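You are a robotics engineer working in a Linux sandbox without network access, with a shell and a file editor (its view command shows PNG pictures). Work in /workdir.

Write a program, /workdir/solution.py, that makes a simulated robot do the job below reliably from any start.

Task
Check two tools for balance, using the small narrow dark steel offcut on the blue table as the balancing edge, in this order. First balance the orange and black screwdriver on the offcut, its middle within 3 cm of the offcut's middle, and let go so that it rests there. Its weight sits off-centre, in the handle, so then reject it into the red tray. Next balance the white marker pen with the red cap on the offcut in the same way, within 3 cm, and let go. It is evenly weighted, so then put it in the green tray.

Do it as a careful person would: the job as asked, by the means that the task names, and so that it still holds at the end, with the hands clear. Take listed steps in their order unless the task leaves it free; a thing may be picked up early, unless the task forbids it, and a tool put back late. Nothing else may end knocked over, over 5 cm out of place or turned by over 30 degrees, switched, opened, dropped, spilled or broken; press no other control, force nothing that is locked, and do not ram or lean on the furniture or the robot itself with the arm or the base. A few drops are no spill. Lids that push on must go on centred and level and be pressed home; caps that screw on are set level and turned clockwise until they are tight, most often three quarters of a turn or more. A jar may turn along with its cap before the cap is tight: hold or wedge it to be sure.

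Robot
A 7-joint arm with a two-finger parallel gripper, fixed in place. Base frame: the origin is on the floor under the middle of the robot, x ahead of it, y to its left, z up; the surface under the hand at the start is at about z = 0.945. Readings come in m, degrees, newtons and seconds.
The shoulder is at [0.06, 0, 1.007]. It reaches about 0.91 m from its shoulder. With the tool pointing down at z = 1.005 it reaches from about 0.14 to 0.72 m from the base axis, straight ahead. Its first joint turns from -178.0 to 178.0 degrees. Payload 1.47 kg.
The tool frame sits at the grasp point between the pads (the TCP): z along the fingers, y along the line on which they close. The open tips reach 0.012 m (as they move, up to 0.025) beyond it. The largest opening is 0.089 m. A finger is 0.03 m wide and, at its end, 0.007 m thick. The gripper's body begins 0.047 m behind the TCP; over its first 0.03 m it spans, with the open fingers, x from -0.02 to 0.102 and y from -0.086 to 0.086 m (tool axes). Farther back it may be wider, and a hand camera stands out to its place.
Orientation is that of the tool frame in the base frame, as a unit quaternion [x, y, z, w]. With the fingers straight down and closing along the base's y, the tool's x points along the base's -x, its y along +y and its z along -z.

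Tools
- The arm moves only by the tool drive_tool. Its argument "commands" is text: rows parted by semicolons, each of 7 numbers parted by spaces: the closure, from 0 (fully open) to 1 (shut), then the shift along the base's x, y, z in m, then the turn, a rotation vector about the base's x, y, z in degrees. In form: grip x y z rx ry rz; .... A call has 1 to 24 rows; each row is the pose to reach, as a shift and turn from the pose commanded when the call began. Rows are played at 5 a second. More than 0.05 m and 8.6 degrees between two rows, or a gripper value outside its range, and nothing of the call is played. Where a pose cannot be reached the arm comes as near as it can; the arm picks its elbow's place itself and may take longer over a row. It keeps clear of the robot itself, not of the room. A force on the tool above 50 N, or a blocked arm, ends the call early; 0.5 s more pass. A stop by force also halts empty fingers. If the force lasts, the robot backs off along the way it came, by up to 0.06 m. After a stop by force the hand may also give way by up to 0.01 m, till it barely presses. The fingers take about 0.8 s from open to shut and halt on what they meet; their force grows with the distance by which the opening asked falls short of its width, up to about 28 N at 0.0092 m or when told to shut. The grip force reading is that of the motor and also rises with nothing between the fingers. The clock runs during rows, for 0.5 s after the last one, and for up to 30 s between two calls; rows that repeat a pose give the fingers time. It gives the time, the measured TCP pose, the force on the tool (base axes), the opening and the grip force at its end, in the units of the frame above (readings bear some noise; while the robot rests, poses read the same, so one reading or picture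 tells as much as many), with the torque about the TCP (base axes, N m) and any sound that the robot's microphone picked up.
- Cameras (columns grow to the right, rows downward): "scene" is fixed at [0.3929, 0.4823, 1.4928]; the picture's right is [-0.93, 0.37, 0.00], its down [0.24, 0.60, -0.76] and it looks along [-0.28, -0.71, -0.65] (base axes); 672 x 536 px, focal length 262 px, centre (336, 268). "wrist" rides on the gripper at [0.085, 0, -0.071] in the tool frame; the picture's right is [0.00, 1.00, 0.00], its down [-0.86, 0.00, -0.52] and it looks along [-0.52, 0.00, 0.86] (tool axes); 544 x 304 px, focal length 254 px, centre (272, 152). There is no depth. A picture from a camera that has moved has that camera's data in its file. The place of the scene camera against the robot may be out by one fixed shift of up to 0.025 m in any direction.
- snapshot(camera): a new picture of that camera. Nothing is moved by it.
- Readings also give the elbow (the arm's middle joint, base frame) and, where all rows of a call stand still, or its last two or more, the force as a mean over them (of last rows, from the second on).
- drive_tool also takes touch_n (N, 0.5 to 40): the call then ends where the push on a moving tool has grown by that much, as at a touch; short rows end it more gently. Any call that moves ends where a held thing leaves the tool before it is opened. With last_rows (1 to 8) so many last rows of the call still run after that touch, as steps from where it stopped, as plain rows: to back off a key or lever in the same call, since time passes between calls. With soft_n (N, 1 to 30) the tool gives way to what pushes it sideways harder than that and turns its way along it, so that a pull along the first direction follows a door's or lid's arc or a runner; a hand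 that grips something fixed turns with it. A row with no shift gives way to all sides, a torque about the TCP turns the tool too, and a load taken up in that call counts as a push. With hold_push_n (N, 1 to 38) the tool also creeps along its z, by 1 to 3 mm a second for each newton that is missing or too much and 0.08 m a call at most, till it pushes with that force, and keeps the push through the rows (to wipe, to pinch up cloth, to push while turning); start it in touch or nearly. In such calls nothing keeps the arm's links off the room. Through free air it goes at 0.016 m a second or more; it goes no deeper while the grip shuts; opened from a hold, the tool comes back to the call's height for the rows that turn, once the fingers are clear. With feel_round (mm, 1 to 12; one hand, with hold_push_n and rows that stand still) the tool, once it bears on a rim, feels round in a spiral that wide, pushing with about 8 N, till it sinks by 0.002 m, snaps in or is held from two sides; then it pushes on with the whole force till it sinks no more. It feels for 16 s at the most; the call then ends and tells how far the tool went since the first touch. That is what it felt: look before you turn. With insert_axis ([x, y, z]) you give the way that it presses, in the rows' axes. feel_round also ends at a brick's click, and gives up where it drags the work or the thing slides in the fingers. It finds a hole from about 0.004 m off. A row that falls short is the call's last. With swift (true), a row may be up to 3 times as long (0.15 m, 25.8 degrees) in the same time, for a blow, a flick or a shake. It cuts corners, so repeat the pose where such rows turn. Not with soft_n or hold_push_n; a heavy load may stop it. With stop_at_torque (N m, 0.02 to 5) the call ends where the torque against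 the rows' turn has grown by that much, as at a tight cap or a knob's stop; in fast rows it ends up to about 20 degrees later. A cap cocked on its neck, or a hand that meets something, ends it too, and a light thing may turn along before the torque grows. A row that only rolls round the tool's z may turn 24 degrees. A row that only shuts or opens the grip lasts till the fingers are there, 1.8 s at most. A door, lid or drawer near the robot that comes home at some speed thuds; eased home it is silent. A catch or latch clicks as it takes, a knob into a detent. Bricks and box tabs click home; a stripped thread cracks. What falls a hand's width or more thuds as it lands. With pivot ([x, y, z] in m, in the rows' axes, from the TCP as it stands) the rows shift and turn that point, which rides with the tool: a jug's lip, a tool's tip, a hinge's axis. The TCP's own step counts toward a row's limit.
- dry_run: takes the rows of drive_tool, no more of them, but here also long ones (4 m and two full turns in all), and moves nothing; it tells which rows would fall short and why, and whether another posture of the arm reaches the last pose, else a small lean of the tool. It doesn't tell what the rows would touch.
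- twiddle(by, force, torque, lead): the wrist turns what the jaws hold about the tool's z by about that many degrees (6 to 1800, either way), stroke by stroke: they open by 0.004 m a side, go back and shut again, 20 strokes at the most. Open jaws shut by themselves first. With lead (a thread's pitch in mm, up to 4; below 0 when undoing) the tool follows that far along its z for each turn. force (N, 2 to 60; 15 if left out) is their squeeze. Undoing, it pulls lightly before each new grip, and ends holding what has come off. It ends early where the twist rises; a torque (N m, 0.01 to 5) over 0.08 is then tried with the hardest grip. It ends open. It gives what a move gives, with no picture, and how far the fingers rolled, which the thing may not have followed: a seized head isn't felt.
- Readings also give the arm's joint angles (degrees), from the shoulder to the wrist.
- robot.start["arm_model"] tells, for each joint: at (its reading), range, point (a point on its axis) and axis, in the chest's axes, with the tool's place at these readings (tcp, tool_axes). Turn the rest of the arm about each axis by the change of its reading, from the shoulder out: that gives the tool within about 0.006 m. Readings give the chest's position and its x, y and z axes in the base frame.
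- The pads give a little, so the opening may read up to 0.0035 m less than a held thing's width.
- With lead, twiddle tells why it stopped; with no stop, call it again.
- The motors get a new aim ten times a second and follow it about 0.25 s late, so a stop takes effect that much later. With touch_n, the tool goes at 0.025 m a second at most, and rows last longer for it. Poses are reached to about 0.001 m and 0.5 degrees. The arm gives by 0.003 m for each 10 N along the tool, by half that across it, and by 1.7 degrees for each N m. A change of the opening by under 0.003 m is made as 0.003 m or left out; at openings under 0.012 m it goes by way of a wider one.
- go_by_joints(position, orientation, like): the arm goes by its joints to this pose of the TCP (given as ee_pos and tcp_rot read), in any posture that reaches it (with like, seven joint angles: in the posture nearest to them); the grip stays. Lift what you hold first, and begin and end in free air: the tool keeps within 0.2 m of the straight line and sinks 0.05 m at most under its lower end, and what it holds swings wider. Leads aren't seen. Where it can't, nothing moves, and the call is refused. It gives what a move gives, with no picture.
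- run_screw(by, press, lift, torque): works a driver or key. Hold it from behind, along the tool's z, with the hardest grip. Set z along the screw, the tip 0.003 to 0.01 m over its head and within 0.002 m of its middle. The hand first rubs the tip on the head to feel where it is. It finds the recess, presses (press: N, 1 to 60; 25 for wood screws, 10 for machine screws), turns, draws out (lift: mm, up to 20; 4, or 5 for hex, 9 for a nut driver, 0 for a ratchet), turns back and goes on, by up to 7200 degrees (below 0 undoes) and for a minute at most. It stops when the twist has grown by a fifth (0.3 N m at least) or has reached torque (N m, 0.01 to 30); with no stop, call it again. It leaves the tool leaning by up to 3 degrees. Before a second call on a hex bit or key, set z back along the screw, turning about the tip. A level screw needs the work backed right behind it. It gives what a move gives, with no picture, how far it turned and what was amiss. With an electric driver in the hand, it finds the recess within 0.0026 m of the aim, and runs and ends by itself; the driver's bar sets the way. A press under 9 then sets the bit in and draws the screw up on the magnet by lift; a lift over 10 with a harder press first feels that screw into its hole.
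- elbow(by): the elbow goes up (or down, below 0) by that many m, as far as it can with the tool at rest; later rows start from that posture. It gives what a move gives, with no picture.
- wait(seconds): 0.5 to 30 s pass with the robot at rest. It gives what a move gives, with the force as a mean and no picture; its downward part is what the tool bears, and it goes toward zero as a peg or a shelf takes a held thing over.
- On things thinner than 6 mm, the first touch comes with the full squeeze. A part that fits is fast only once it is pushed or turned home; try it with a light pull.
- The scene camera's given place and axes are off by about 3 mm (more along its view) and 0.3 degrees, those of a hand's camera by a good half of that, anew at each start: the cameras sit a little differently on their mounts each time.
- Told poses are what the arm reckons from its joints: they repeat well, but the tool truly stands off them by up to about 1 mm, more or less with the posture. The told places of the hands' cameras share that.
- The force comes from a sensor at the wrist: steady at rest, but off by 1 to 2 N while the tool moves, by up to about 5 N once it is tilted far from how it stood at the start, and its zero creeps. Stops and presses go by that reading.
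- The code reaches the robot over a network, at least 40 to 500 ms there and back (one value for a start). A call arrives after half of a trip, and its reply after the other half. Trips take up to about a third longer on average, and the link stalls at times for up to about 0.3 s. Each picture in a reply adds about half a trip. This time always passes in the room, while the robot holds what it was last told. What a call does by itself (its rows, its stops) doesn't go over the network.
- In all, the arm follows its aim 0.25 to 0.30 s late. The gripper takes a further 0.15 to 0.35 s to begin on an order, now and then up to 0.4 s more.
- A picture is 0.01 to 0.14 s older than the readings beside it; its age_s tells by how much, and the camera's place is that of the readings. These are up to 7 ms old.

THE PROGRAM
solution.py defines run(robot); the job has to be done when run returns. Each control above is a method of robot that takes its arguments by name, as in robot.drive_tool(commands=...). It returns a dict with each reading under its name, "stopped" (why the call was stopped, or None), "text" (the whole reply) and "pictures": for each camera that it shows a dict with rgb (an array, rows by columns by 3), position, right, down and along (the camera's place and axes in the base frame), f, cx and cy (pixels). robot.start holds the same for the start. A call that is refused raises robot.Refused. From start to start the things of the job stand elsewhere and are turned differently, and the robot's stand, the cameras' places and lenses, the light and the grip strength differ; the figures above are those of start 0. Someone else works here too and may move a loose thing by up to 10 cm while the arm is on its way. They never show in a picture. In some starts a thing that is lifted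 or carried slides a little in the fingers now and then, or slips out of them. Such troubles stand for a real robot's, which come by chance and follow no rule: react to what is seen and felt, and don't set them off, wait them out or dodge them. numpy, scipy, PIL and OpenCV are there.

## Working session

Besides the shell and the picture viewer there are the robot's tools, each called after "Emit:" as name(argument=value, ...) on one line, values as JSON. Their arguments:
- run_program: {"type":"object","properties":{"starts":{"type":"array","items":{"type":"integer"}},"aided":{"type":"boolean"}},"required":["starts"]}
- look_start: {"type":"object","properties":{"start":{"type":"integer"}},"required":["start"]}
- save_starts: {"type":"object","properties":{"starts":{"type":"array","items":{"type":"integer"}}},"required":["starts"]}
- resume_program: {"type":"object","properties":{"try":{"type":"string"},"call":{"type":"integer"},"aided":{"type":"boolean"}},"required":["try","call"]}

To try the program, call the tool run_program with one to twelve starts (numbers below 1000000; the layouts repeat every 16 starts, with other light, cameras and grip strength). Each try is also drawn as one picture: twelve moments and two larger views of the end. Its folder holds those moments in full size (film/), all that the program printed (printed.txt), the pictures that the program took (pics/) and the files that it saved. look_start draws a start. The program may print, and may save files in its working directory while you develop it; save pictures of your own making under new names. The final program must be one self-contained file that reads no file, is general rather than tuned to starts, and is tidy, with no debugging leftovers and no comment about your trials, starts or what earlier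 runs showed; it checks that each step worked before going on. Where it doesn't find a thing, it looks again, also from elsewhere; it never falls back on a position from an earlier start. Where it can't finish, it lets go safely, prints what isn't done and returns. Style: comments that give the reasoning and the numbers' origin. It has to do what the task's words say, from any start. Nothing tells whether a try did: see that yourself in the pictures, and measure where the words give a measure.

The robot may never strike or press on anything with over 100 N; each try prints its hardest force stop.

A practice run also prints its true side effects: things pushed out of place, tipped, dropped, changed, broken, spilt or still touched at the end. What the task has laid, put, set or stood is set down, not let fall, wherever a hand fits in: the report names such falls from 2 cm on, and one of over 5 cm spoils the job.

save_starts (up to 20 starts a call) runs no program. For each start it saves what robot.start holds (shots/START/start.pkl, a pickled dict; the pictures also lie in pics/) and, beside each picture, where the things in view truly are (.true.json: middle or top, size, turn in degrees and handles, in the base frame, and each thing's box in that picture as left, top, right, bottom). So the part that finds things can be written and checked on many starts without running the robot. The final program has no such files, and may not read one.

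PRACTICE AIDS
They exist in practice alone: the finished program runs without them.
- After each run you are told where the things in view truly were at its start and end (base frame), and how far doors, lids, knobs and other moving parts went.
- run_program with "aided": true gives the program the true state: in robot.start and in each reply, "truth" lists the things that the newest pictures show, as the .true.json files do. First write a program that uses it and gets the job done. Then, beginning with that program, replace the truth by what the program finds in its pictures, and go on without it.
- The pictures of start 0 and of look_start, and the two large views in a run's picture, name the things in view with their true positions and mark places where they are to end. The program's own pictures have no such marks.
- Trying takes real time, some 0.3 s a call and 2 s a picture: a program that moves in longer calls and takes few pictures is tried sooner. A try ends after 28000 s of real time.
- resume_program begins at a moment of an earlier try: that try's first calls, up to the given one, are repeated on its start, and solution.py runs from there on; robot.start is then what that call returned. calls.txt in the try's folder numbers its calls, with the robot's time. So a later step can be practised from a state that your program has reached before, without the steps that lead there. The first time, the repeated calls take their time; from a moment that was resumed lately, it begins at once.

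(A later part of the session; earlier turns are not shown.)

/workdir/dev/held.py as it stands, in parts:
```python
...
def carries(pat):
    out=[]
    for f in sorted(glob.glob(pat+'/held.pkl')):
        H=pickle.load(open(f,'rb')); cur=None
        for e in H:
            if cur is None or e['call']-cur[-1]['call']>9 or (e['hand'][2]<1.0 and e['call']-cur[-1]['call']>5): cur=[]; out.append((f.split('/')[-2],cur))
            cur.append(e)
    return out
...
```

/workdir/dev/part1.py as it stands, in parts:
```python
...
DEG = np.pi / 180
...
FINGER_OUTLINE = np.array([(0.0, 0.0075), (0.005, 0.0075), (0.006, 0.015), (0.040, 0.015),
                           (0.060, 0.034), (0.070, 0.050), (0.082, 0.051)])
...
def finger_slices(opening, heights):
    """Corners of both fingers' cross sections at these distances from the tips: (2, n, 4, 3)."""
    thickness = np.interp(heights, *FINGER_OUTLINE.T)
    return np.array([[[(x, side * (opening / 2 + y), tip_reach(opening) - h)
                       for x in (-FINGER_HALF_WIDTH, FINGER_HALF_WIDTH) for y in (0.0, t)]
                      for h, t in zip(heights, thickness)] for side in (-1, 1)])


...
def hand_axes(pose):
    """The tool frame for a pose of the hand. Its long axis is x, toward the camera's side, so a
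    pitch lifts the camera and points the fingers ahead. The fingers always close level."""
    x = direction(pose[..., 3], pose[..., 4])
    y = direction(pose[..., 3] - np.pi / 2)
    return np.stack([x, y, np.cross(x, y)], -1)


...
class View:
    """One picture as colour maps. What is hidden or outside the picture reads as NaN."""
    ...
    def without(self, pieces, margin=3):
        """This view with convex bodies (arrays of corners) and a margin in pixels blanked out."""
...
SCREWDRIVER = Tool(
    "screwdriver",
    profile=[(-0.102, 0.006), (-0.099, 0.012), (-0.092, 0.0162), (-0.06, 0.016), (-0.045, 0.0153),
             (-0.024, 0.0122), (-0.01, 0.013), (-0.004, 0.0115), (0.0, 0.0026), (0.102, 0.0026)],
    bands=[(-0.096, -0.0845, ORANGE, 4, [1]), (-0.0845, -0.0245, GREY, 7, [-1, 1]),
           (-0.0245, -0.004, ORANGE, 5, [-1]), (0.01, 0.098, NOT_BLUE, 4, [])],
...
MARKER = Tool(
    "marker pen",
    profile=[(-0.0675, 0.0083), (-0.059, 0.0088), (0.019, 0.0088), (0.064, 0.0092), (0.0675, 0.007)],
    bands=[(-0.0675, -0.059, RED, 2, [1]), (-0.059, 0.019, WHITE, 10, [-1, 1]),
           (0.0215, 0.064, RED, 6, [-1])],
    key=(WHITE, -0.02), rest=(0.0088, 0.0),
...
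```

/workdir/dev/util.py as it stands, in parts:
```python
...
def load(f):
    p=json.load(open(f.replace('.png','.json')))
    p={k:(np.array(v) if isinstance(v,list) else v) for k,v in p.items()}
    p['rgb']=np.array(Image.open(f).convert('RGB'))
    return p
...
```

```bash
cd /workdir; cat dev/part2.py | tail -n +421; cat dev/debug.py; cat dev/brief.sh dev/build.sh
```

```text
        distance = 0.33 if thing in TRAYS and not self.arm.hold else 0.22
        for point in self.leads(thing):
            for _ in range(3):
                if not self.look(thing, np.array([*point[:2], TABLE_Z + thing.rest_height]), distance):
                    break
                if apart(self.hints[thing], point) < 0.05:
                    return
                point = self.hints[thing]
        raise Setback(f"the {thing.name} is nowhere to be seen")

    def pick(self, hold, stance):
        arm, tool = self.arm, hold.tool
        arm.travel(stance.hand)
        arm.set_opening(stance.opening)
        blocked = arm.feel(raised(stance.hand, HOVER), step=0.005) > 0.004
        # Someone may have moved it while the hand was on its way.
        fit = refine(tool, [arm.view()], stance.site)
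        if fit.quality < 0.4 or apart(fit.pose, stance.site) > 0.006 or abs(fit.pose[3] - stance.site[3]) > 4 * DEG:
            raise Setback(f"the {tool.name} has moved")
        self.failed.append(hold)  # only counts if there is another attempt
        if blocked or arm.feel(stance.hand, step=0.003) > hold.grip.sink - 0.002:
            raise Setback(f"the fingers met something by the {tool.name}")
        arm.set_opening(0.0)
        # The pads give by up to 3.5 mm, and the handle's width varies by 3 mm as it lies.
        if not max(EMPTY, hold.grip.width - 0.007) < arm.reading["opening"] < hold.grip.width + 0.005:
            arm.set_opening(stance.opening)
            raise Setback(f"the fingers did not close on the {tool.name}")
        self.origin = stance
        del self.table.poses[tool]
        arm.take(hold)
        arm.travel()
        arm.view()

    def lower(self, site):
        """Lower the held tool till it bears; return how high over the site that was.
        The last rows of 1.2 mm keep the push after the late stop to about 6 N."""
        arm, hand = self.arm, self.arm.hold.hand_pose(site)
        if arm.feel(raised(hand, 0.010), step=0.003) < 0.002:
            arm.feel(raised(hand, -0.03), step=0.0012)
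        return arm.pose[2] - hand[2]

    def let_go(self, opening):
        arm = self.arm
        self.hints[arm.hold.tool] = arm.hold.tool_pose(arm.pose)[:3]
        arm.hold = None
        arm.set_opening(opening)
        arm.move(overhead(arm.pose, arm.pose[2] + HOVER), step=0.006)

    def place(self, target):
        arm, table = self.arm, self.table
        for _ in range(3):
            self.locate(target)
            base = table.poses[target]
            stance = set_down_stance(table, arm.hold, target, arm.hold.tool_pose(arm.pose)[3])
            if not stance:
                break
            arm.travel(stance.hand)
            if arm.feel(raised(stance.hand, HOVER), step=0.005) > 0.004:
                continue
            # The tool may have slid on the way, or someone may have moved the target.
            fit = refine(target, [arm.view()], base)
            if fit.seen > 0.2 and (fit.quality < 0.3 or apart(fit.pose, base) > 2 * target.blur):
                continue
            arm.move(raised(arm.hold.hand_pose(stance.site), HOVER), step=0.005)
            # Higher, it bears on something else; 10 mm lower, it has missed the offcut.
            if (-0.007 if target is OFFCUT else -0.015) < self.lower(stance.site) < 0.010:
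                self.let_go(stance.opening)
                return
        raise Setback(f"the {arm.hold.tool.name} could not be laid on the {target.name}")

    def free_hand(self):
        """Rise and open. A tool that is still held is first laid back where it came from."""
        arm = self.arm
        with contextlib.suppress(Setback):
            if arm.hold:
                arm.travel(arm.hold.hand_pose(self.origin.site))
        with contextlib.suppress(Setback):
            if arm.hold:
                self.lower(self.origin.site)
                self.let_go(self.origin.opening)
        arm.travel()
        arm.set_opening(FULL_OPENING)

    def check(self, tool, target):
        """Leave the tool to itself for a while, then see that it lies as the task asks."""
        self.free_hand()
        self.arm.reading = self.robot.wait(seconds=2)
        self.locate(tool)
        if self.table.ground(tool)[0] is not target or self.table.flat_pose(tool) is None:
            raise Setback(f"the {tool.name} does not lie flat on the {target.name}")
        if target is OFFCUT and apart(self.table.poses[tool], self.table.poses[target]) > BALANCE_LIMIT:
            raise Setback(f"the {tool.name} is too far from the offcut's middle")

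    def transfer(self, tool, target):
        self.arm.unwind()
        # The trays are measured even where they are only in the way.
        for tray in TRAYS:
            if tray not in self.table.poses and tray is not target:
                self.locate(tray)
        self.locate(target)
        self.locate(tool)
        if target not in self.table.poses:
            raise Setback(f"the {target.name} has moved")
        hold, stance, goal = plan_pick(self.table, tool, target, self.failed)
        self.carry_twist = twist(goal.hand)
        self.pick(hold, stance)
        self.place(target)
        self.check(tool, target)

    def do(self, tool, target):
        """One step, begun again after each setback; tell whether it was done."""
        self.failed = []
        for _ in range(ATTEMPTS):
            try:
                self.free_hand()
                self.transfer(tool, target)
                return True
            except (Setback, self.robot.Refused) as why:
                print(f"{tool.name} to {target.name}: {why}")
        return False


def run(robot):
    job = Job(robot)
    for number, (tool, target) in enumerate(STEPS):
        if not job.do(tool, target):
            print("Not done: " + ", ".join(f"{a.name} to {b.name}" for a, b in STEPS[number:]))
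            break
    with contextlib.suppress(Setback, robot.Refused):
        job.free_hand()
        job.arm.unwind()


# ===================== development logging (not part of the final program) =====================
import time as _time, traceback as _tb
_N = {'cross screwdriver': SCREWDRIVER, 'marker pen': MARKER, 'steel offcut': OFFCUT, 'red scrap tray': RED_TRAY, 'green finished work tray': GREEN_TRAY}
_truth = {}
_log = None
_raw = {}
_pic = [None]
_held = []
_calls = [0, 0.0]
np.set_printoptions(precision=3, suppress=True, linewidth=170)
def LOG(*a):
    print('[%3d %5.1f]' % tuple(_calls), *a, file=_log, flush=True)
def _take(r):
    for t in r.get('truth') or []:
        th = _N.get(t['name'])
        if th:
            new = np.array([*t['centre'], t['yaw'] * DEG, t.get('tilt', 0)])
            if th in _truth and isinstance(th, Box) and apart(new, _truth[th]) > 0.002:
                LOG('TRUTH moved', th.name, (new - _truth[th])[:4])
            _truth[th] = new; _raw[th] = t
class _Proxy:
    def __init__(s, r):
        s._r = r; s.start = r.start; s.Refused = r.Refused; _take(r.start)
    def __getattr__(s, k):
        f = getattr(s._r, k)
        def g(**kw):
            _calls[0] += 1
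            r = f(**kw); _take(r)
            if k == 'snapshot': _pic[0] = r['pictures'].get('wrist')
            _calls[1] = r.get('t', _calls[1])
            if r.get('stopped'): LOG('  stop:', r['stopped'][:70], 'z %.4f' % r['ee_pos'][2], 'F', r['force'])
            for line in r['text'].split('\n'):
                if 'sound' in line or 'heard' in line or 'thud' in line: LOG('  ', line[:150])
            return r
        return g
def _err(th, pose):
    if th not in _truth: return '-'
    t = _truth[th]; d = pose[:3] - t[:3]
    dy = wrap(pose[3] - t[3]) if isinstance(th, Tool) else wrap(2 * (pose[3] - t[3])) / 2
    return 'err along %.1f lat %.1f z %.1f yaw %.1f (tilt %.1f)' % (d @ direction(t[3]) * 1e3, d @ direction(t[3] + np.pi / 2) * 1e3, d[2] * 1e3, dy / DEG, t[4])
def _wrap(cls, name, after=None, before=None):
    f = getattr(cls, name)
    def g(self, *a, **k):
        b = before(self, *a, **k) if before else None
        r = f(self, *a, **k)
        if after: after(self, r, *a, **k)
        return r
    setattr(cls, name, g)
def _desc(p): return '(%.3f %.3f %.4f yaw %.0f pitch %.1f)' % (*p[:3], wrap(p[3]) / DEG, p[4] / DEG)
_wrap(Job, 'locate', lambda s, r, th: LOG('located', th.name, _desc(s.table.poses[th]), _err(th, s.table.poses[th])))
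_wrap(Job, 'look', lambda s, r, th, p, d: LOG('  look', th.name, p, d, r, 'q', np.round(s.arm.reading['joint angles']).astype(int)))
_wrap(Job, 'transfer', before=lambda s, a, b: LOG('=== transfer', a.name, '->', b.name))
_wrap(Job, 'pick', lambda s, r, h, st: LOG('picked; opening', s.arm.reading['opening'], 'force', s.arm.reading['grasp_force'], 'q', np.round(s.arm.reading['joint angles']).astype(int)),
      before=lambda s, h, st: LOG('plan grip %.3f sign %d lean %.0f cost %.1f open %.4f' % (h.grip.at, h.sign, h.lean / DEG, st.cost, st.opening), _desc(st.hand), 'gap %.1f' % (1e3 * s.table.clearance(st.hand[:3] + hand_points(st.opening) @ hand_axes(st.hand).T, h.tool, st.site).min())))
_wrap(Job, 'lower', lambda s, r, st: LOG('lowered: %.1f mm high' % (r * 1e3), _desc(st), 'q', np.round(s.arm.reading['joint angles']).astype(int)))
def _view(s, r):
    if s.hold:
        h = s.hold
        if h.tool in _truth:
            LOG('  TRUE middle', (_truth[h.tool][:3] - s.pose[:3]) @ hand_axes(s.pose) * 1e3, 'foot/top', _raw[h.tool].get('foot_top_z'))
            _held.append(dict(pic=dict(_pic[0]), hand=s.pose, opening=s.reading['opening'], tool=h.tool.name, grip=h.grip.at, sign=h.sign, lean=h.lean, middle=h.middle, truth=_raw[h.tool], call=_calls[0], t=_calls[1]))
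        LOG('  held: middle', s.hold.middle * 1e3, 'lean %.1f' % (s.hold.lean / DEG), 'open', s.reading['opening'], _err(s.hold.tool, s.hold.tool_pose(s.pose)))
_wrap(Arm, 'view', _view)
def _checked(s, r, tool, target):
    t = _truth
    LOG('CHECK ok', tool.name, target.name, 'est off %.1f' % (1e3 * apart(s.table.poses[tool], s.table.poses[target])),
        ('true off %.1f z %.4f tilt %.1f' % (1e3 * apart(t[tool], t[target]), t[tool][2], t[tool][4])) if tool in t and target in t else '')
_wrap(Job, 'check', _checked)
_sds = set_down_stance
def set_down_stance(table, hold, target, yaw):
    st = _sds(table, hold, target, yaw)
    if st and hold.tool not in table.poses:
        pts = np.vstack([hand_points(st.opening), hold.tool_points()])
        LOG('set-down cost %.1f open %.4f rel %.0f off %.1f gap %.1f' % (st.cost, st.opening, wrap(st.site[3] - table.poses[target][3]) / DEG, 1e3 * apart(st.site, table.poses[target]), 1e3 * table.clearance(st.hand[:3] + pts @ hand_axes(st.hand).T, hold.tool, st.site).min()))
    return st
_si = Setback.__init__
Setback.__init__ = lambda s, why: (LOG('SETBACK', why), _si(s, why))[1]
_run = run
def run(robot):
    global _log
    _log = open('log.txt', 'w')
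    try:
        _run(_Proxy(robot))
    except Exception:
        LOG(_tb.format_exc()); raise
    if _held: __import__('pickle').dump(_held, open('held.pkl', 'wb'))
    LOG('end, cpu %.0f' % _time.process_time())
#!/bin/bash
# brief view of logs
for d in "$@"; do echo "##### $d"; grep -e plan -e set-down -e lowered -e SETBACK -e CHECK -e 'TRUTH' -e picked -e Error -e 'end,' -e False $d/log.txt | sed -e 's/ q \[.*//' -e 's/(0\.[0-9]* *-*0\.[0-9]* [01]\.[0-9]* /(/' | cut -c1-125; done
#!/bin/bash
cd /workdir
if [ "$1" = debug ]; then cat dev/part1.py dev/part2.py dev/debug.py > solution.py; else cat dev/part1.py dev/part2.py > solution.py; fi
python3 -c "import ast;ast.parse(open('/workdir/solution.py').read())" && wc -l solution.py
```

```bash
cd /workdir; dev/brief.sh runs/011_start3 runs/011_start10 runs/011_start1
```

```text
##### runs/011_start3
[ 19  32.7] plan grip 0.022 sign -1 lean 0 cost 3.4 open 0.0240 (yaw 44 pitch 3.0) gap 8.4
[ 28  52.0] picked; opening 0.006 force 25.1
[ 32  56.1] set-down cost 1.3 open 0.0240 rel 20 off 11.3 gap 44.6
[ 38  69.8] lowered: -0.5 mm high (yaw -167 pitch -3.0)
[ 47  83.8] CHECK ok screwdriver offcut est off 10.1 true off 11.4 z 0.9700 tilt 0.0
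[ 58 101.8] plan grip -0.018 sign -1 lean 0 cost 0.0 open 0.0460 (yaw 13 pitch 3.0) gap 75.6
[ 67 118.8] picked; opening 0.0293 force 26.4
[ 71 124.5] set-down cost 0.1 open 0.0460 rel 130 off 0.0 gap 24.1
[ 76 133.3] lowered: 18.5 mm high (yaw 175 pitch -3.0)
[ 81 139.0] set-down cost 0.1 open 0.0460 rel 130 off 0.0 gap 24.1
[ 88 150.1] set-down cost 0.1 open 0.0460 rel 130 off 0.0 gap 24.1
[ 90 155.7] SETBACK the screwdriver could not be laid on the red tray
[ 94 167.8] lowered: 23.2 mm high (yaw -167 pitch -3.0)
[108 188.6] plan grip -0.047 sign -1 lean 0 cost 2.9 open 0.0515 (yaw 12 pitch 3.0) gap 47.6
[117 205.2] picked; opening 0.0336 force 25.2
[121 211.7] set-down cost 0.1 open 0.0515 rel 130 off 0.0 gap 24.1
[127 224.8] lowered: 1.1 mm high (yaw 175 pitch -3.0)
[136 237.3] CHECK ok screwdriver red tray est off 0.1 true off 3.2 z 0.9640 tilt 0.0
[147 252.8] plan grip 0.000 sign -1 lean 0 cost 0.1 open 0.0360 (yaw 45 pitch 0.0) gap 96.5
[156 269.7] picked; opening 0.0163 force 25.4
[160 274.3] set-down cost 0.2 open 0.0360 rel 80 off 0.0 gap 81.6
[166 285.5] lowered: -1.9 mm high (yaw -108 pitch 0.0)
[175 298.4] CHECK ok marker pen offcut est off 1.3 true off 0.0 z 0.9640 tilt 0.0
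[186 317.5] plan grip 0.000 sign -1 lean 24 cost 0.8 open 0.0360 (yaw 71 pitch 24.0) gap 71.2
[195 334.3] picked; opening 0.0168 force 25.7
[199 340.6] set-down cost 0.1 open 0.0360 rel 50 off 0.0 gap 47.9
[205 352.4] lowered: -1.9 mm high (yaw 123 pitch 0.0)
[214 365.2] CHECK ok marker pen green tray est off 2.0 true off 2.2 z 0.9580 tilt 0.0
[217 371.7] end, cpu 36
##### runs/011_start10
[ 19  32.8] plan grip -0.018 sign -1 lean 0 cost 0.1 open 0.0460 (yaw 45 pitch 3.0) gap 53.5
[ 28  53.3] picked; opening 0.0292 force 27.5
[ 32  61.2] set-down cost 5.7 open 0.0400 rel 10 off 10.4 gap 4.5
[ 38  72.5] lowered: 1.2 mm high (yaw 59 pitch -3.0)
[ 39  72.5] TRUTH moved red tray [-0.002  0.002  0.     0.   ]
[ 47  85.6] CHECK ok screwdriver offcut est off 10.0 true off 12.2 z 0.9700 tilt 0.0
[ 58  98.6] plan grip -0.047 sign 1 lean 12 cost 2.6 open 0.0455 (yaw 59 pitch 9.0) gap 7.8
[ 67 117.3] picked; opening 0.0336 force 27.7
[ 71 121.1] set-down cost 0.4 open 0.0515 rel -10 off 0.0 gap 27.6
[ 77 133.6] lowered: 0.1 mm high (yaw 34 pitch -3.0)
[ 86 147.0] CHECK ok screwdriver red tray est off 12.8 true off 8.6 z 0.9640 tilt 0.0
[ 97 160.7] plan grip 0.000 sign -1 lean 12 cost 0.2 open 0.0360 (yaw 45 pitch 12.0) gap 88.5
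[106 178.2] picked; opening 0.0168 force 27.6
[110 184.3] set-down cost 1.9 open 0.0360 rel -170 off 9.4 gap 9.0
[116 196.2] lowered: 0.8 mm high (yaw -122 pitch 0.0)
[125 211.0] CHECK ok marker pen offcut est off 9.2 true off 10.8 z 0.9640 tilt 0.0
[136 227.2] plan grip 0.000 sign -1 lean 24 cost 1.9 open 0.0300 (yaw 58 pitch 24.0) gap 8.4
[145 245.0] picked; opening 0.0168 force 27.7
[149 252.0] set-down cost 1.4 open 0.0360 rel 50 off 30.0 gap 19.8
[155 266.2] lowered: 0.5 mm high (yaw 95 pitch 0.0)
[164 279.2] CHECK ok marker pen green tray est off 29.4 true off 30.8 z 0.9580 tilt 0.0
[167 285.6] end, cpu 34
##### runs/011_start1
[ 19  29.4] plan grip -0.018 sign -1 lean 12 cost 0.2 open 0.0460 (yaw 45 pitch 15.0) gap 23.9
[ 28  44.5] picked; opening 0.03 force 25.9
[ 32  49.8] set-down cost 1.4 open 0.0460 rel 30 off 12.2 gap 54.5
[ 38  60.8] lowered: -1.1 mm high (yaw 130 pitch -3.0)
[ 47  72.5] CHECK ok screwdriver offcut est off 11.9 true off 13.6 z 0.9700 tilt 0.0
[ 58  85.9] plan grip -0.018 sign -1 lean 0 cost 0.1 open 0.0460 (yaw -51 pitch 3.0) gap 58.4
[ 67 101.0] picked; opening 0.0292 force 25.8
[ 71 105.1] set-down cost 0.1 open 0.0460 rel 50 off 0.0 gap 24.1
[ 77 115.7] lowered: 1.4 mm high (yaw 83 pitch -3.0)
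[ 86 126.6] CHECK ok screwdriver red tray est off 1.7 true off 1.4 z 0.9640 tilt 0.0
[ 97 138.9] plan grip 0.000 sign -1 lean 0 cost 0.0 open 0.0360 (yaw 44 pitch 0.0) gap 89.3
[105 154.4] SETBACK the marker pen slipped out of the fingers
[116 168.1] plan grip 0.000 sign -1 lean 0 cost 3.1 open 0.0360 (yaw 52 pitch 0.0) gap 63.5
[125 183.6] picked; opening 0.0168 force 25.7
[129 188.2] set-down cost 0.0 open 0.0360 rel 90 off 0.0 gap 65.9
[135 199.1] lowered: -0.4 mm high (yaw -170 pitch 0.0)
[144 210.3] CHECK ok marker pen offcut est off 0.2 true off 1.4 z 0.9640 tilt 126.0
[155 224.7] plan grip 0.000 sign -1 lean 12 cost 0.2 open 0.0360 (yaw 10 pitch 12.0) gap 65.7
[164 238.9] picked; opening 0.0168 force 26.1
[168 243.5] set-down cost 0.0 open 0.0360 rel 0 off 0.0 gap 52.4
[174 254.5] lowered: 0.7 mm high (yaw 140 pitch 0.0)
[183 266.4] CHECK ok marker pen green tray est off 2.8 true off 2.8 z 0.9590 tilt 126.0
[186 271.5] end, cpu 32
```

```bash
cd /workdir; awk '/^\[ (5[0-9]|6[0-9]|7[0-9]|8[0-9]|9[0-9])|^\[10[0-9]/' runs/011_start3/log.txt | cut -c1-200; ls runs/011_start3 runs/011_start3/pics | head -100
```

```text
[ 54  94.8]   look red tray [ 0.258 -0.348  0.975] 0.33 True q [-23 -22 -33  98 -13  88   4]
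[ 54  94.8] located red tray (0.267 -0.341 0.9750 yaw 45 pitch 0.0) err along 2.8 lat 0.7 z 0.0 yaw -0.0 (tilt 0.0)
[ 58 101.8]   look screwdriver [0.628 0.02  0.958] 0.22 True q [ 10 -14  -1 126  -6  37  10]
[ 58 101.8] located screwdriver (0.628 0.020 0.9673 yaw -167 pitch -3.3) err along -1.0 lat 0.6 z -2.7 yaw -0.3 (tilt 0.0)
[ 58 101.8] plan grip -0.018 sign -1 lean 0 cost 0.0 open 0.0460 (0.645 0.023 0.9834 yaw 13 pitch 3.0) gap 75.6
[ 67 118.8]   TRUE middle [-19.081   0.199  11.458] foot/top [1.037, 1.069]
[ 67 118.8]   held: middle [-18.047  -0.     15.946] lean -1.0 open 0.0293 err along -1.3 lat -0.2 z -4.4 yaw 0.5 (tilt 0.0)
[ 67 118.8] picked; opening 0.0293 force 26.4 q [  6  20  -6  76   2  82 -12]
[ 69 122.5]   TRUE middle [-17.993   0.035  12.882] foot/top [1.065, 1.112]
[ 69 122.5]   held: middle [-17.955   0.     15.691] lean 3.0 open 0.0276 err along -0.0 lat -0.0 z -2.8 yaw 0.2 (tilt 10.0)
[ 71 124.5]   TRUE middle [-18.149   0.108  12.599] foot/top [1.063, 1.113]
[ 71 124.5]   held: middle [-17.932  -0.     15.691] lean 3.0 open 0.0276 err along -0.1 lat -0.1 z -3.1 yaw 0.1 (tilt 10.0)
[ 71 124.5]   look red tray [ 0.267 -0.341  0.975] 0.22 True q [-14  -1 -47  96  -2  85 -54]
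[ 71 124.5] located red tray (0.268 -0.340 0.9750 yaw 45 pitch 0.0) err along 1.4 lat 0.5 z 0.0 yaw -0.4 (tilt 0.0)
[ 71 124.5] set-down cost 0.1 open 0.0460 rel 130 off 0.0 gap 24.1
[ 74 130.0]   TRUE middle [-15.08   -0.403  12.627] foot/top [0.969, 1.02]
[ 74 130.0]   held: middle [-17.931   0.     13.497] lean 10.0 open 0.0268 err along 2.7 lat 0.4 z -1.2 yaw 0.1 (tilt 11.0)
[ 76 133.3]   stop: stopped in row 6: the force on the tool changed by as much as was aske z 0.9975 F [0.0, 0.0, -1.0]
[ 76 133.3] lowered: 18.5 mm high (0.268 -0.340 0.9618 yaw 175 pitch -3.0) q [-15 -26 -42 133  -8  58 -46]
[ 79 137.1]   TRUE middle [-13.937   0.214  12.822] foot/top [1.055, 1.118]
[ 79 137.1]   held: middle [-17.119   0.      9.071] lean 18.0 open 0.0264 err along 3.8 lat -0.2 z 3.2 yaw -0.0 (tilt 13.0)
[ 81 139.0]   TRUE middle [-14.298  -0.134  12.352] foot/top [1.054, 1.117]
[ 81 139.0]   held: middle [-16.914   0.      8.477] lean 20.0 open 0.0264 err along 3.2 lat 0.2 z 3.4 yaw 0.5 (tilt 13.0)
[ 81 139.0]   look red tray [ 0.268 -0.34   0.975] 0.22 True q [-18 -38 -27 126 -11  80 -33]
[ 81 139.0] located red tray (0.268 -0.340 0.9750 yaw 45 pitch 0.0) err along 1.1 lat -0.2 z 0.0 yaw -0.3 (tilt 0.0)
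[ 81 139.0] set-down cost 0.1 open 0.0460 rel 130 off 0.0 gap 24.1
[ 83 144.5]   stop: stopped in row 12: the force on the tool changed by as much as was ask z 1.0137 F [0.9, 0.0, -0.9]
[ 86 148.0]   TRUE middle [-14.913   0.242  12.245] foot/top [1.034, 1.128]
[ 86 148.0]   held: middle [-18.339  -0.     15.259] lean 1.0 open 0.0264 err along 2.2 lat -0.2 z -4.0 yaw 0.3 (tilt 20.0)
[ 88 150.1]   TRUE middle [-13.763  -0.802  12.557] foot/top [1.034, 1.128]
[ 88 150.1]   held: middle [-16.804   0.      8.183] lean 21.0 open 0.0264 err along 4.3 lat 0.8 z 3.1 yaw 0.3 (tilt 20.0)
[ 88 150.1]   look red tray [ 0.268 -0.34   0.975] 0.22 True q [-23 -49 -28 135  -9  74 -37]
[ 88 150.1] located red tray (0.268 -0.340 0.9750 yaw 45 pitch 0.0) err along 1.3 lat 0.5 z 0.0 yaw 0.1 (tilt 0.0)
[ 88 150.1] set-down cost 0.1 open 0.0460 rel 130 off 0.0 gap 24.1
[ 90 155.7]   stop: stopped in row 12: the force on the tool changed by as much as was ask z 1.0124 F [0.6, -0.2, -1.2]
[ 90 155.7] SETBACK the screwdriver could not be laid on the red tray
[ 94 167.8]   stop: stopped in row 10: the force on the tool changed by as much as was ask z 1.0053 F [0.7, -0.3, 0.0]
[ 94 167.8] lowered: 23.2 mm high (0.628 0.020 0.9678 yaw -167 pitch -3.0) q [  8   4  -7 114   8  39 -17]
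[ 98 173.7] === transfer screwdriver -> red tray
[104 181.7]   look red tray [ 0.268 -0.34   0.975] 0.33 True q [-24 -21 -31  98 -12  88   3]
[104 181.7] located red tray (0.268 -0.341 0.9750 yaw 45 pitch 0.0) err along 2.2 lat 0.4 z 0.0 yaw -0.0 (tilt 0.0)
[108 188.6]   look screwdriver [0.628 0.02  0.958] 0.22 True q [  6 -14   2 126  -5  37   9]
[108 188.6] located screwdriver (0.641 0.017 0.9666 yaw -168 pitch -2.5) err along -0.6 lat 0.4 z -3.4 yaw -0.1 (tilt 0.0)
[108 188.6] plan grip -0.047 sign -1 lean 0 cost 2.9 open 0.0515 (0.686 0.026 0.9835 yaw 12 pitch 3.0) gap 47.6
runs/011_start3:
calls.txt
film
film.png
held.pkl
log.txt
pics
printed.txt
solution.py

runs/011_start3/pics:
000_scene.json
000_scene.png
000_wrist.json
000_wrist.png
007_wrist.json
007_wrist.png
009_wrist.json
009_wrist.png
012_wrist.json
012_wrist.png
014_wrist.json
014_wrist.png
017_wrist.json
017_wrist.png
019_wrist.json
019_wrist.png
022_wrist.json
022_wrist.png
024_wrist.json
024_wrist.png
030_wrist.json
030_wrist.png
033_wrist.json
033_wrist.png
036_wrist.json
036_wrist.png
038_wrist.json
038_wrist.png
040_wrist.json
040_wrist.png
044_wrist.json
044_wrist.png
058_wrist.json
058_wrist.png
060_wrist.json
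060_wrist.png
067_wrist.json
067_wrist.png
069_wrist.json
069_wrist.png
072_wrist.json
072_wrist.png
074_wrist.json
074_wrist.png
079_wrist.json
079_wrist.png
083_wrist.json
083_wrist.png
085_wrist.json
085_wrist.png
088_wrist.json
088_wrist.png
090_wrist.json
090_wrist.png
094_wrist.json
094_wrist.png
100_wrist.json
100_wrist.png
102_wrist.json
102_wrist.png
108_wrist.json
108_wrist.png
110_wrist.json
110_wrist.png
128_wrist.json
128_wrist.png
130_wrist.json
130_wrist.png
132_wrist.json
132_wrist.png
134_wrist.json
134_wrist.png
139_wrist.json
139_wrist.png
142_wrist.json
142_wrist.png
145_wrist.json
145_wrist.png
147_wrist.json
147_wrist.png
149_wrist.json
149_wrist.png
153_wrist.json
153_wrist.png
164_wrist.json
164_wrist.png
166_wrist.json
166_wrist.png
172_wrist.json
```

```bash
cd /workdir; cat dev/held.py; python3 dev/held.py 'runs/011_start3'; cat dev/test5.py
```

```text
import sys,glob,pickle; sys.path.insert(0,'/workdir/dev')
exec(open('/workdir/dev/part1.py').read()+open('/workdir/dev/part2.py').read())
np.set_printoptions(precision=1,suppress=True,linewidth=170)
def carries(pat):
    out=[]
    for f in sorted(glob.glob(pat+'/held.pkl')):
        H=pickle.load(open(f,'rb')); cur=None
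        for e in H:
            if cur is None or e['call']-cur[-1]['call']>9 or (e['hand'][2]<1.0 and e['call']-cur[-1]['call']>5): cur=[]; out.append((f.split('/')[-2],cur))
            cur.append(e)
    return out
def true_middle(e): return (np.array(e['truth']['centre'])-e['hand'][:3])@hand_axes(e['hand'])
if __name__=='__main__':
  for run,c in carries(sys.argv[1]):
    e=c[0]; m0=true_middle(e)
    print(run[4:],e['tool'][:5],'at %.3f s%2d lean %2.0f'%(e['grip'],e['sign'],e['lean']/DEG),'plan err',(m0-e['middle'])[[0,2]]*1e3,'|',' '.join('%.0fs(%.0f,%.0f;h%.0f)'%(x['t']-e['t'],*((true_middle(x)-m0)[[0,2]]*1e3),1e3*np.diff(x['truth']['foot_top_z'])[0]) for x in c[:6]))
start3 screw at 0.022 s-1 lean  0 plan err [-0.1 -3.1] | 0s(0,0;h32) 2s(0,1;h39) 4s(-1,1;h40) 11s(-0,-0;h32)
start3 screw at -0.018 s-1 lean -1 plan err [-1.  -4.5] | 0s(0,0;h32) 4s(1,1;h47) 6s(1,1;h50) 11s(4,1;h51) 18s(5,1;h63) 20s(5,1;h63)
start3 screw at -0.047 s-1 lean  0 plan err [-1.1 -2. ] | 0s(0,0;h31) 4s(0,0;h42) 6s(0,1;h43) 14s(0,1;h37)
start3 marke at 0.000 s-1 lean  0 plan err [-0.2 -0.4] | 0s(0,0;h20) 2s(2,-1;h18) 5s(1,-1;h18) 9s(1,-0;h21)
start3 marke at 0.000 s-1 lean 24 plan err [0.3 0.4] | 0s(0,0;h22) 4s(-1,1;h21) 6s(-1,0;h20) 11s(-1,1;h21)
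from held import *
def hview(e):
    hand=e['hand']; sl=hand[:3]+finger_slices(e['opening'],FINGER_OUTLINE[:,0])@hand_axes(hand).T
    return View(e['pic']).without([np.vstack(p) for f in sl for p in zip(f,f[1:])],5)
for run,c in carries(sys.argv[1]):
    e=c[0]; tool=SCREWDRIVER if e['tool'][0]=='s' else MARKER
    if e['hand'][2]>1.0: continue
    hold=Hold(tool,Grip(e['grip'],0,0,0),e['sign'],e['lean'],e['middle'])
    p=hold.tool_pose(e['hand']); f=refine(tool,[hview(e)],p,np.array([1,1,1,0,0]),0.5)
    bias=(f.pose-p)[:3]@hand_axes(e['hand']); m0=true_middle(e); out=[]
    for x in c[:5]:
        p=hold.tool_pose(x['hand'])
        sw,dr=np.array(list(itertools.product(np.arange(-60,61,1)*DEG,np.arange(-1,11)*1e-3))).T
        P=np.tile(p,(len(sw),1)); P[:,4]+=sw
        P[:,:3]+=e['grip']*(direction(p[3],p[4])-direction(P[:,3],P[:,4]))-dr[:,None]*UP+hand_axes(x['hand'])@bias
        sc,seen=contrast(tool,P,[hview(x)])
        z=np.argmin(np.abs(sw)+np.abs(dr))
        k=(sc-0.02*np.sqrt((sw/(5*DEG))**2+(dr/0.004)**2).clip(0,3)).argmax()
        td=((true_middle(x)-m0)@hand_axes(x['hand']).T)[2]
        out.append('%3.0f°%2.0f(%2.0f) %.2f+%.2f'%(sw[k]/DEG,dr[k]*1e3,-td*1e3,sc[z],sc[k]-sc[z]))
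    print(run[9:],e['tool'][:1],'%.3f %2d %2.0f'%(e['grip'],e['sign'],e['lean']/DEG),bias*1e3,'|'.join(out))
```

```bash
cd /workdir; python3 - <<'E'
import sys; sys.path.insert(0,'dev'); sys.argv=['x','runs/011_start3']
from held import *
for run,c in carries('runs/011_start3')[1:2]:
    for x in c:
        print(x['call'], x['hand'][3:]/DEG, x['truth'])
H=pickle.load(open('runs/011_start3/held.pkl','rb'))
from PIL import Image
ims=[e['pic']['rgb'] for e in H if 60<e['call']<92]
print([e['call'] for e in H if 60<e['call']<92])
rows=[np.hstack(ims[i:i+2]) for i in range(0,len(ims)-1,2)]
Image.fromarray(np.vstack(rows).astype(np.uint8)).save('/tmp/h.png')
E
python3 dev/held.py 'runs/011_*'
```

```text
67 [12.5  2.9] {'name': 'cross screwdriver', 'centre': [0.627, 0.019, 1.053], 'size': [0.204, 0.034, 0.031], 'yaw': -168.0, 'tilt': 0, 'foot_top_z': [1.037, 1.069], 'handles': [[0.682, 0.031, 1.052]]}
69 [-6.8 -0.6] {'name': 'cross screwdriver', 'centre': [0.274, -0.267, 1.088], 'size': [0.204, 0.034, 0.031], 'yaw': 173.0, 'tilt': 10, 'foot_top_z': [1.065, 1.112], 'handles': [[0.33, -0.274, 1.084]]}
71 [-6.9 -1.3] {'name': 'cross screwdriver', 'centre': [0.256, -0.416, 1.088], 'size': [0.204, 0.034, 0.031], 'yaw': 173.0, 'tilt': 10, 'foot_top_z': [1.063, 1.113], 'handles': [[0.312, -0.423, 1.084]]}
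74 [-5.9  5.9] {'name': 'cross screwdriver', 'centre': [0.271, -0.34, 0.995], 'size': [0.204, 0.034, 0.031], 'yaw': 174.0, 'tilt': 11, 'foot_top_z': [0.969, 1.02], 'handles': [[0.327, -0.346, 0.998]]}
79 [-7.   9.8] {'name': 'cross screwdriver', 'centre': [0.24, -0.412, 1.086], 'size': [0.204, 0.034, 0.031], 'yaw': 173.0, 'tilt': 13, 'foot_top_z': [1.055, 1.118], 'handles': [[0.295, -0.419, 1.093]]}
81 [-6.5  9.8] {'name': 'cross screwdriver', 'centre': [0.257, -0.264, 1.086], 'size': [0.204, 0.034, 0.031], 'yaw': 173.0, 'tilt': 13, 'foot_top_z': [1.054, 1.117], 'handles': [[0.313, -0.271, 1.093]]}
86 [-6.7 20. ] {'name': 'cross screwdriver', 'centre': [0.221, -0.41, 1.081], 'size': [0.204, 0.034, 0.031], 'yaw': 173.0, 'tilt': 20, 'foot_top_z': [1.034, 1.128], 'handles': [[0.275, -0.417, 1.097]]}
88 [-6.7 20. ] {'name': 'cross screwdriver', 'centre': [0.238, -0.26, 1.081], 'size': [0.204, 0.034, 0.031], 'yaw': 173.0, 'tilt': 20, 'foot_top_z': [1.034, 1.128], 'handles': [[0.292, -0.267, 1.097]]}
[67, 69, 71, 74, 79, 81, 86, 88]
start1 screw at -0.018 s-1 lean 11 plan err [-3.1 -4.7] | 0s(0,0;h31) 4s(0,-0;h44) 5s(1,-0;h44) 10s(0,-0;h33)
start1 screw at -0.018 s-1 lean  0 plan err [-1.9 -2.2] | 0s(0,0;h34) 2s(0,0;h45) 4s(-0,0;h44) 9s(-0,-1;h35)
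start1 marke at 0.000 s-1 lean  0 plan err [-2.9 -1.3] | 0s(0,0;h29) 3s(-0,1;h27) 5s(-1,1;h28) 10s(0,1;h27)
start1 marke at 0.000 s-1 lean 13 plan err [-3.1 -1.4] | 0s(0,0;h27) 3s(0,1;h28) 5s(-0,1;h29) 10s(0,1;h27)
start10 screw at -0.018 s-1 lean  0 plan err [-1.3 -2. ] | 0s(0,0;h33) 6s(-1,-1;h39) 8s(-0,-1;h39) 13s(-1,-0;h36)
start10 screw at -0.047 s 1 lean 12 plan err [ 2.  -2.4] | 0s(0,0;h32) 2s(-0,0;h43) 4s(0,-0;h42) 10s(0,0;h32)
start10 marke at 0.000 s-1 lean 11 plan err [-2.5 -0.4] | 0s(0,0;h23) 4s(0,2;h21) 6s(0,1;h22) 12s(0,2;h22)
start10 marke at 0.000 s-1 lean 24 plan err [-0.3 -0.1] | 0s(0,0;h18) 5s(-2,0;h19) 7s(-1,-0;h19) 13s(-1,-0;h20)
start13 screw at 0.022 s-1 lean 32 plan err [ 0.4 -3.2] | 0s(0,0;h36) 3s(0,1;h45) 6s(-0,1;h44) 14s(-0,0;h34)
start13 screw at -0.018 s-1 lean  0 plan err [-1.  -2.8] | 0s(0,0;h32) 3s(-1,-0;h43) 5s(-0,-0;h43) 11s(-1,0;h35)
start13 marke at 0.000 s-1 lean  0 plan err [-0.2 -0.1] | 0s(0,0;h19) 2s(-1,-0;h18) 5s(0,-0;h18) 10s(-0,0;h19)
start13 marke at 0.000 s-1 lean 12 plan err [-1.6 -0.5] | 0s(0,0;h18) 4s(1,-0;h19) 6s(0,-0;h19) 12s(0,-0;h18)
start3 screw at 0.022 s-1 lean  0 plan err [-0.1 -3.1] | 0s(0,0;h32) 2s(0,1;h39) 4s(-1,1;h40) 11s(-0,-0;h32)
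start3 screw at -0.018 s-1 lean -1 plan err [-1.  -4.5] | 0s(0,0;h32) 4s(1,1;h47) 6s(1,1;h50) 11s(4,1;h51) 18s(5,1;h63) 20s(5,1;h63)
start3 screw at -0.047 s-1 lean  0 plan err [-1.1 -2. ] | 0s(0,0;h31) 4s(0,0;h42) 6s(0,1;h43) 14s(0,1;h37)
start3 marke at 0.000 s-1 lean  0 plan err [-0.2 -0.4] | 0s(0,0;h20) 2s(2,-1;h18) 5s(1,-1;h18) 9s(1,-0;h21)
start3 marke at 0.000 s-1 lean 24 plan err [0.3 0.4] | 0s(0,0;h22) 4s(-1,1;h21) 6s(-1,0;h20) 11s(-1,1;h21)
start7 screw at -0.018 s-1 lean  0 plan err [-3.4 -3. ] | 0s(0,0;h31) 3s(1,1;h40) 6s(0,2;h40) 12s(0,1;h33)
start7 screw at -0.018 s-1 lean  0 plan err [-3.8 -2.4] | 0s(0,0;h31) 3s(-1,-0;h40) 5s(-0,1;h39) 12s(1,1;h37)
start7 marke at 0.000 s-1 lean  1 plan err [-1.4  0.2] | 0s(0,0;h18) 5s(-1,-0;h22) 7s(-1,-0;h21) 14s(-1,-0;h22)
start7 marke at 0.000 s-1 lean 32 plan err [-2.1  0.1] | 0s(0,0;h19) 4s(0,-1;h20) 7s(0,-1;h20) 14s(0,-1;h27)
start9 screw at -0.018 s-1 lean 24 plan err [ 1.2 -2. ] | 0s(0,0;h31) 3s(0,0;h49) 6s(0,0;h51) 12s(0,1;h36)
start9 screw at -0.018 s-1 lean  0 plan err [ 0.8 -3. ] | 0s(0,0;h31) 2s(1,0;h41) 4s(1,0;h40) 9s(1,0;h32)
start9 marke at 0.000 s-1 lean  0 plan err [ 0.4 -0.2] | 0s(0,0;h21) 2s(-1,0;h19) 4s(1,-1;h21) 9s(-0,-0;h19)
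start9 marke at 0.000 s 1 lean 12 plan err [0.2 0.7] | 0s(0,0;h19) 3s(1,-0;h20) 5s(1,-1;h22) 10s(1,-1;h20)
```

View /tmp/h.png

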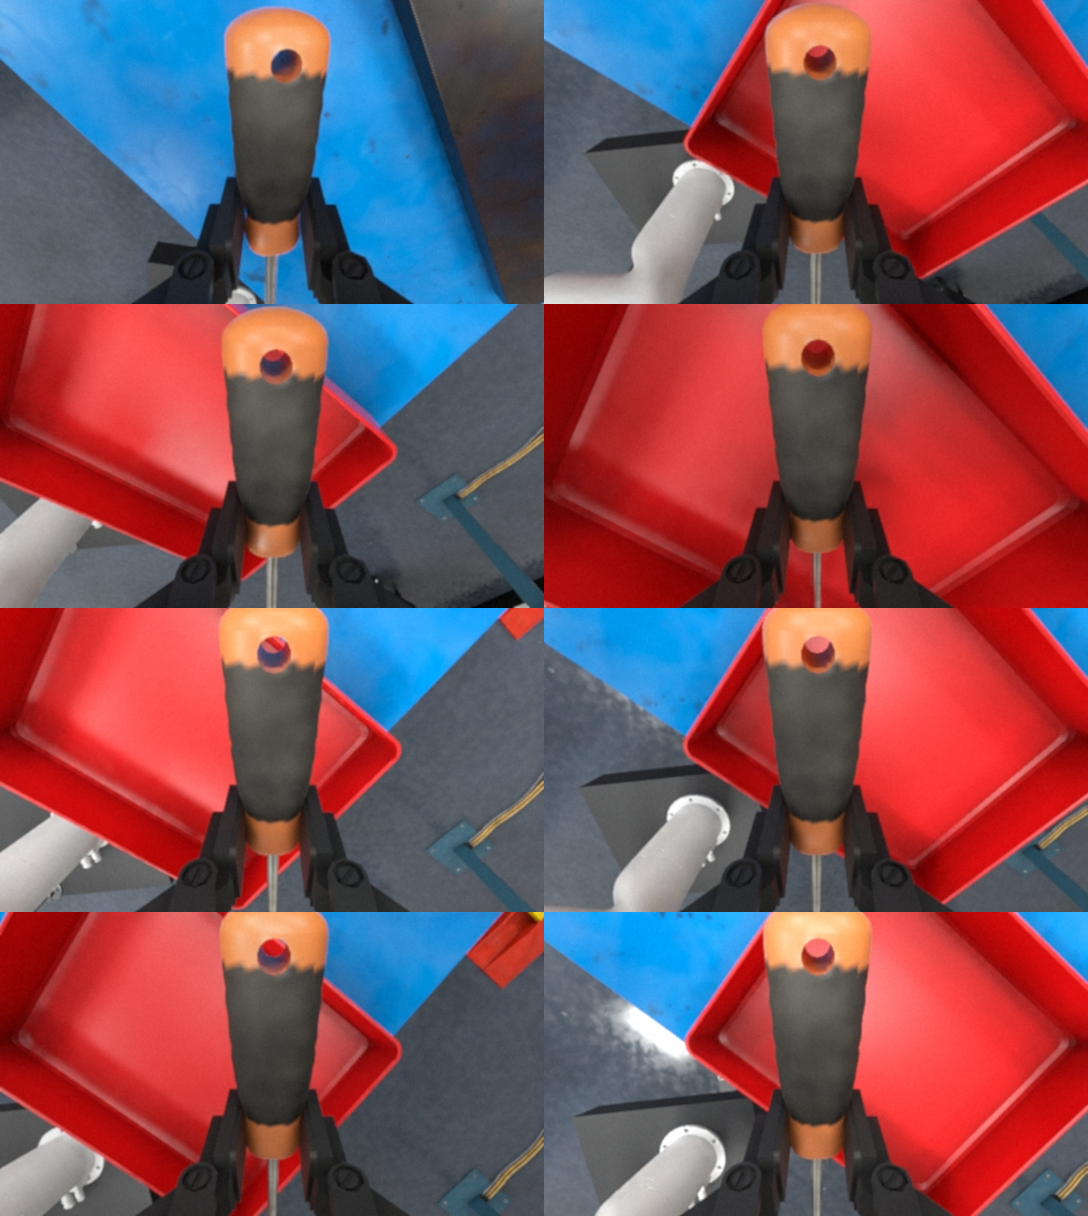

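```bash
cd /workdir; cat > dev/test6.py <<'E'
from held import *
def hview(e):
    hand=e['hand']; sl=hand[:3]+finger_slices(e['opening'],FINGER_OUTLINE[:,0])@hand_axes(hand).T
    return View(e['pic']).without([np.vstack(p) for f in sl for p in zip(f,f[1:])],5)
def true_pitch(x):
    t=x['truth']
    if x['tool'][0]=='s' and t.get('handles'):
        d=np.array(t['centre'])-np.array(t['handles'][0]); return np.arctan2(d[2],np.hypot(d[0],d[1]))
    return np.nan
data=[]
for run,c in carries('runs/0[01]*'):
    e=c[0]; tool=SCREWDRIVER if e['tool'][0]=='s' else MARKER
    if e['hand'][2]>1.03: 
        data.append((run,c,False)); continue
    data.append((run,c,True))
print(len(data), sum(d[2] for d in data))
for run,c,low in data:
    e=c[0]
    if e['tool'][0]!='s': continue
    # true pitch relative to hand
    print(run, low,'%.3f %2d %2.0f'%(e['grip'],e['sign'],e['lean']/DEG),' '.join('%.0f/%.1f'%((x['hand'][4]-x['sign']*true_pitch(x))/DEG,x['opening']*1e3) for x in c[:6]))
E
python3 dev/test6.py
```

```text
59 34
010_start10 True -0.072  1 12 10/33.6 10/32.0 12/32.0 14/32.0
010_start10 True -0.072  1 12 9/33.6 9/33.6 9/33.2 10/32.4
010_start13 True 0.022 -1 32 36/6.0 36/6.0 36/6.0 36/6.0
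010_start13 True -0.047 -1  0 3/33.6 3/33.6 3/33.6 2/33.6
010_start14 True -0.047 -1 12 15/33.6 15/33.6 15/33.6 16/33.6
010_start14 True -0.047 -1  0 2/33.2 4/33.2 3/33.2 4/33.2
010_start15 True -0.047 -1  0 3/33.3 3/33.3 4/33.3 4/33.3
010_start15 True -0.047 -1  0 3/33.6 3/33.6 4/33.6 4/33.3
010_start3 True 0.022 -1  0 3/6.0 3/6.0 3/6.0 4/6.0
010_start3 True -0.047 -1  0 3/33.6
010_start3 True -0.072 -1 12 15/33.1 15/33.1 16/33.1 16/33.1
010_start4 True -0.047 -1 24 27/33.2 27/33.2 27/33.2 27/33.2
010_start4 True -0.047 -1  0 3/33.5 4/33.5 3/32.4 2/32.4
010_start5 True -0.047 -1  0 -1/29.6 -1/29.6 -2/29.6 -1/29.6
010_start5 True -0.047 -1  0 -1/30.0 -1/30.0 -1/30.0 -1/30.0
010_start8 True -0.047 -1 48 51/33.3 51/33.3 51/33.3 51/33.3
010_start8 True -0.047  1  0 -3/33.6 -4/33.6 -4/33.6 -3/33.6
011_start1 False -0.018 -1 11 15/30.0 15/30.0 15/30.0 15/30.0
011_start1 False -0.018 -1  0 4/29.2 3/29.2 4/29.2 4/29.2
011_start10 False -0.018 -1  0 3/29.2 3/29.2 3/29.2 3/29.2
011_start10 False -0.047  1 12 8/33.6 8/33.6 8/33.6 8/33.6
011_start13 False 0.022 -1 32 35/6.0 35/6.0 35/6.0 35/6.0
011_start13 False -0.018 -1  0 4/29.3 4/29.3 4/29.3 3/29.3
011_start3 False 0.022 -1  0 3/6.0 3/6.0 3/6.0 4/6.0
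011_start3 False -0.018 -1 -1 4/29.3 3/27.6 3/27.6 3/26.8 3/26.4 3/26.4
011_start3 False -0.047 -1  0 3/33.6 3/32.9 3/32.9 2/32.9
011_start7 False -0.018 -1  0 4/30.0 3/30.0 3/30.0 3/30.0
011_start7 False -0.018 -1  0 4/30.0 3/30.0 3/30.0 2/29.3
011_start9 False -0.018 -1 24 28/27.6 29/27.2 30/27.2 29/27.2
011_start9 False -0.018 -1  0 4/28.4 3/28.0 3/28.0 4/28.0
```

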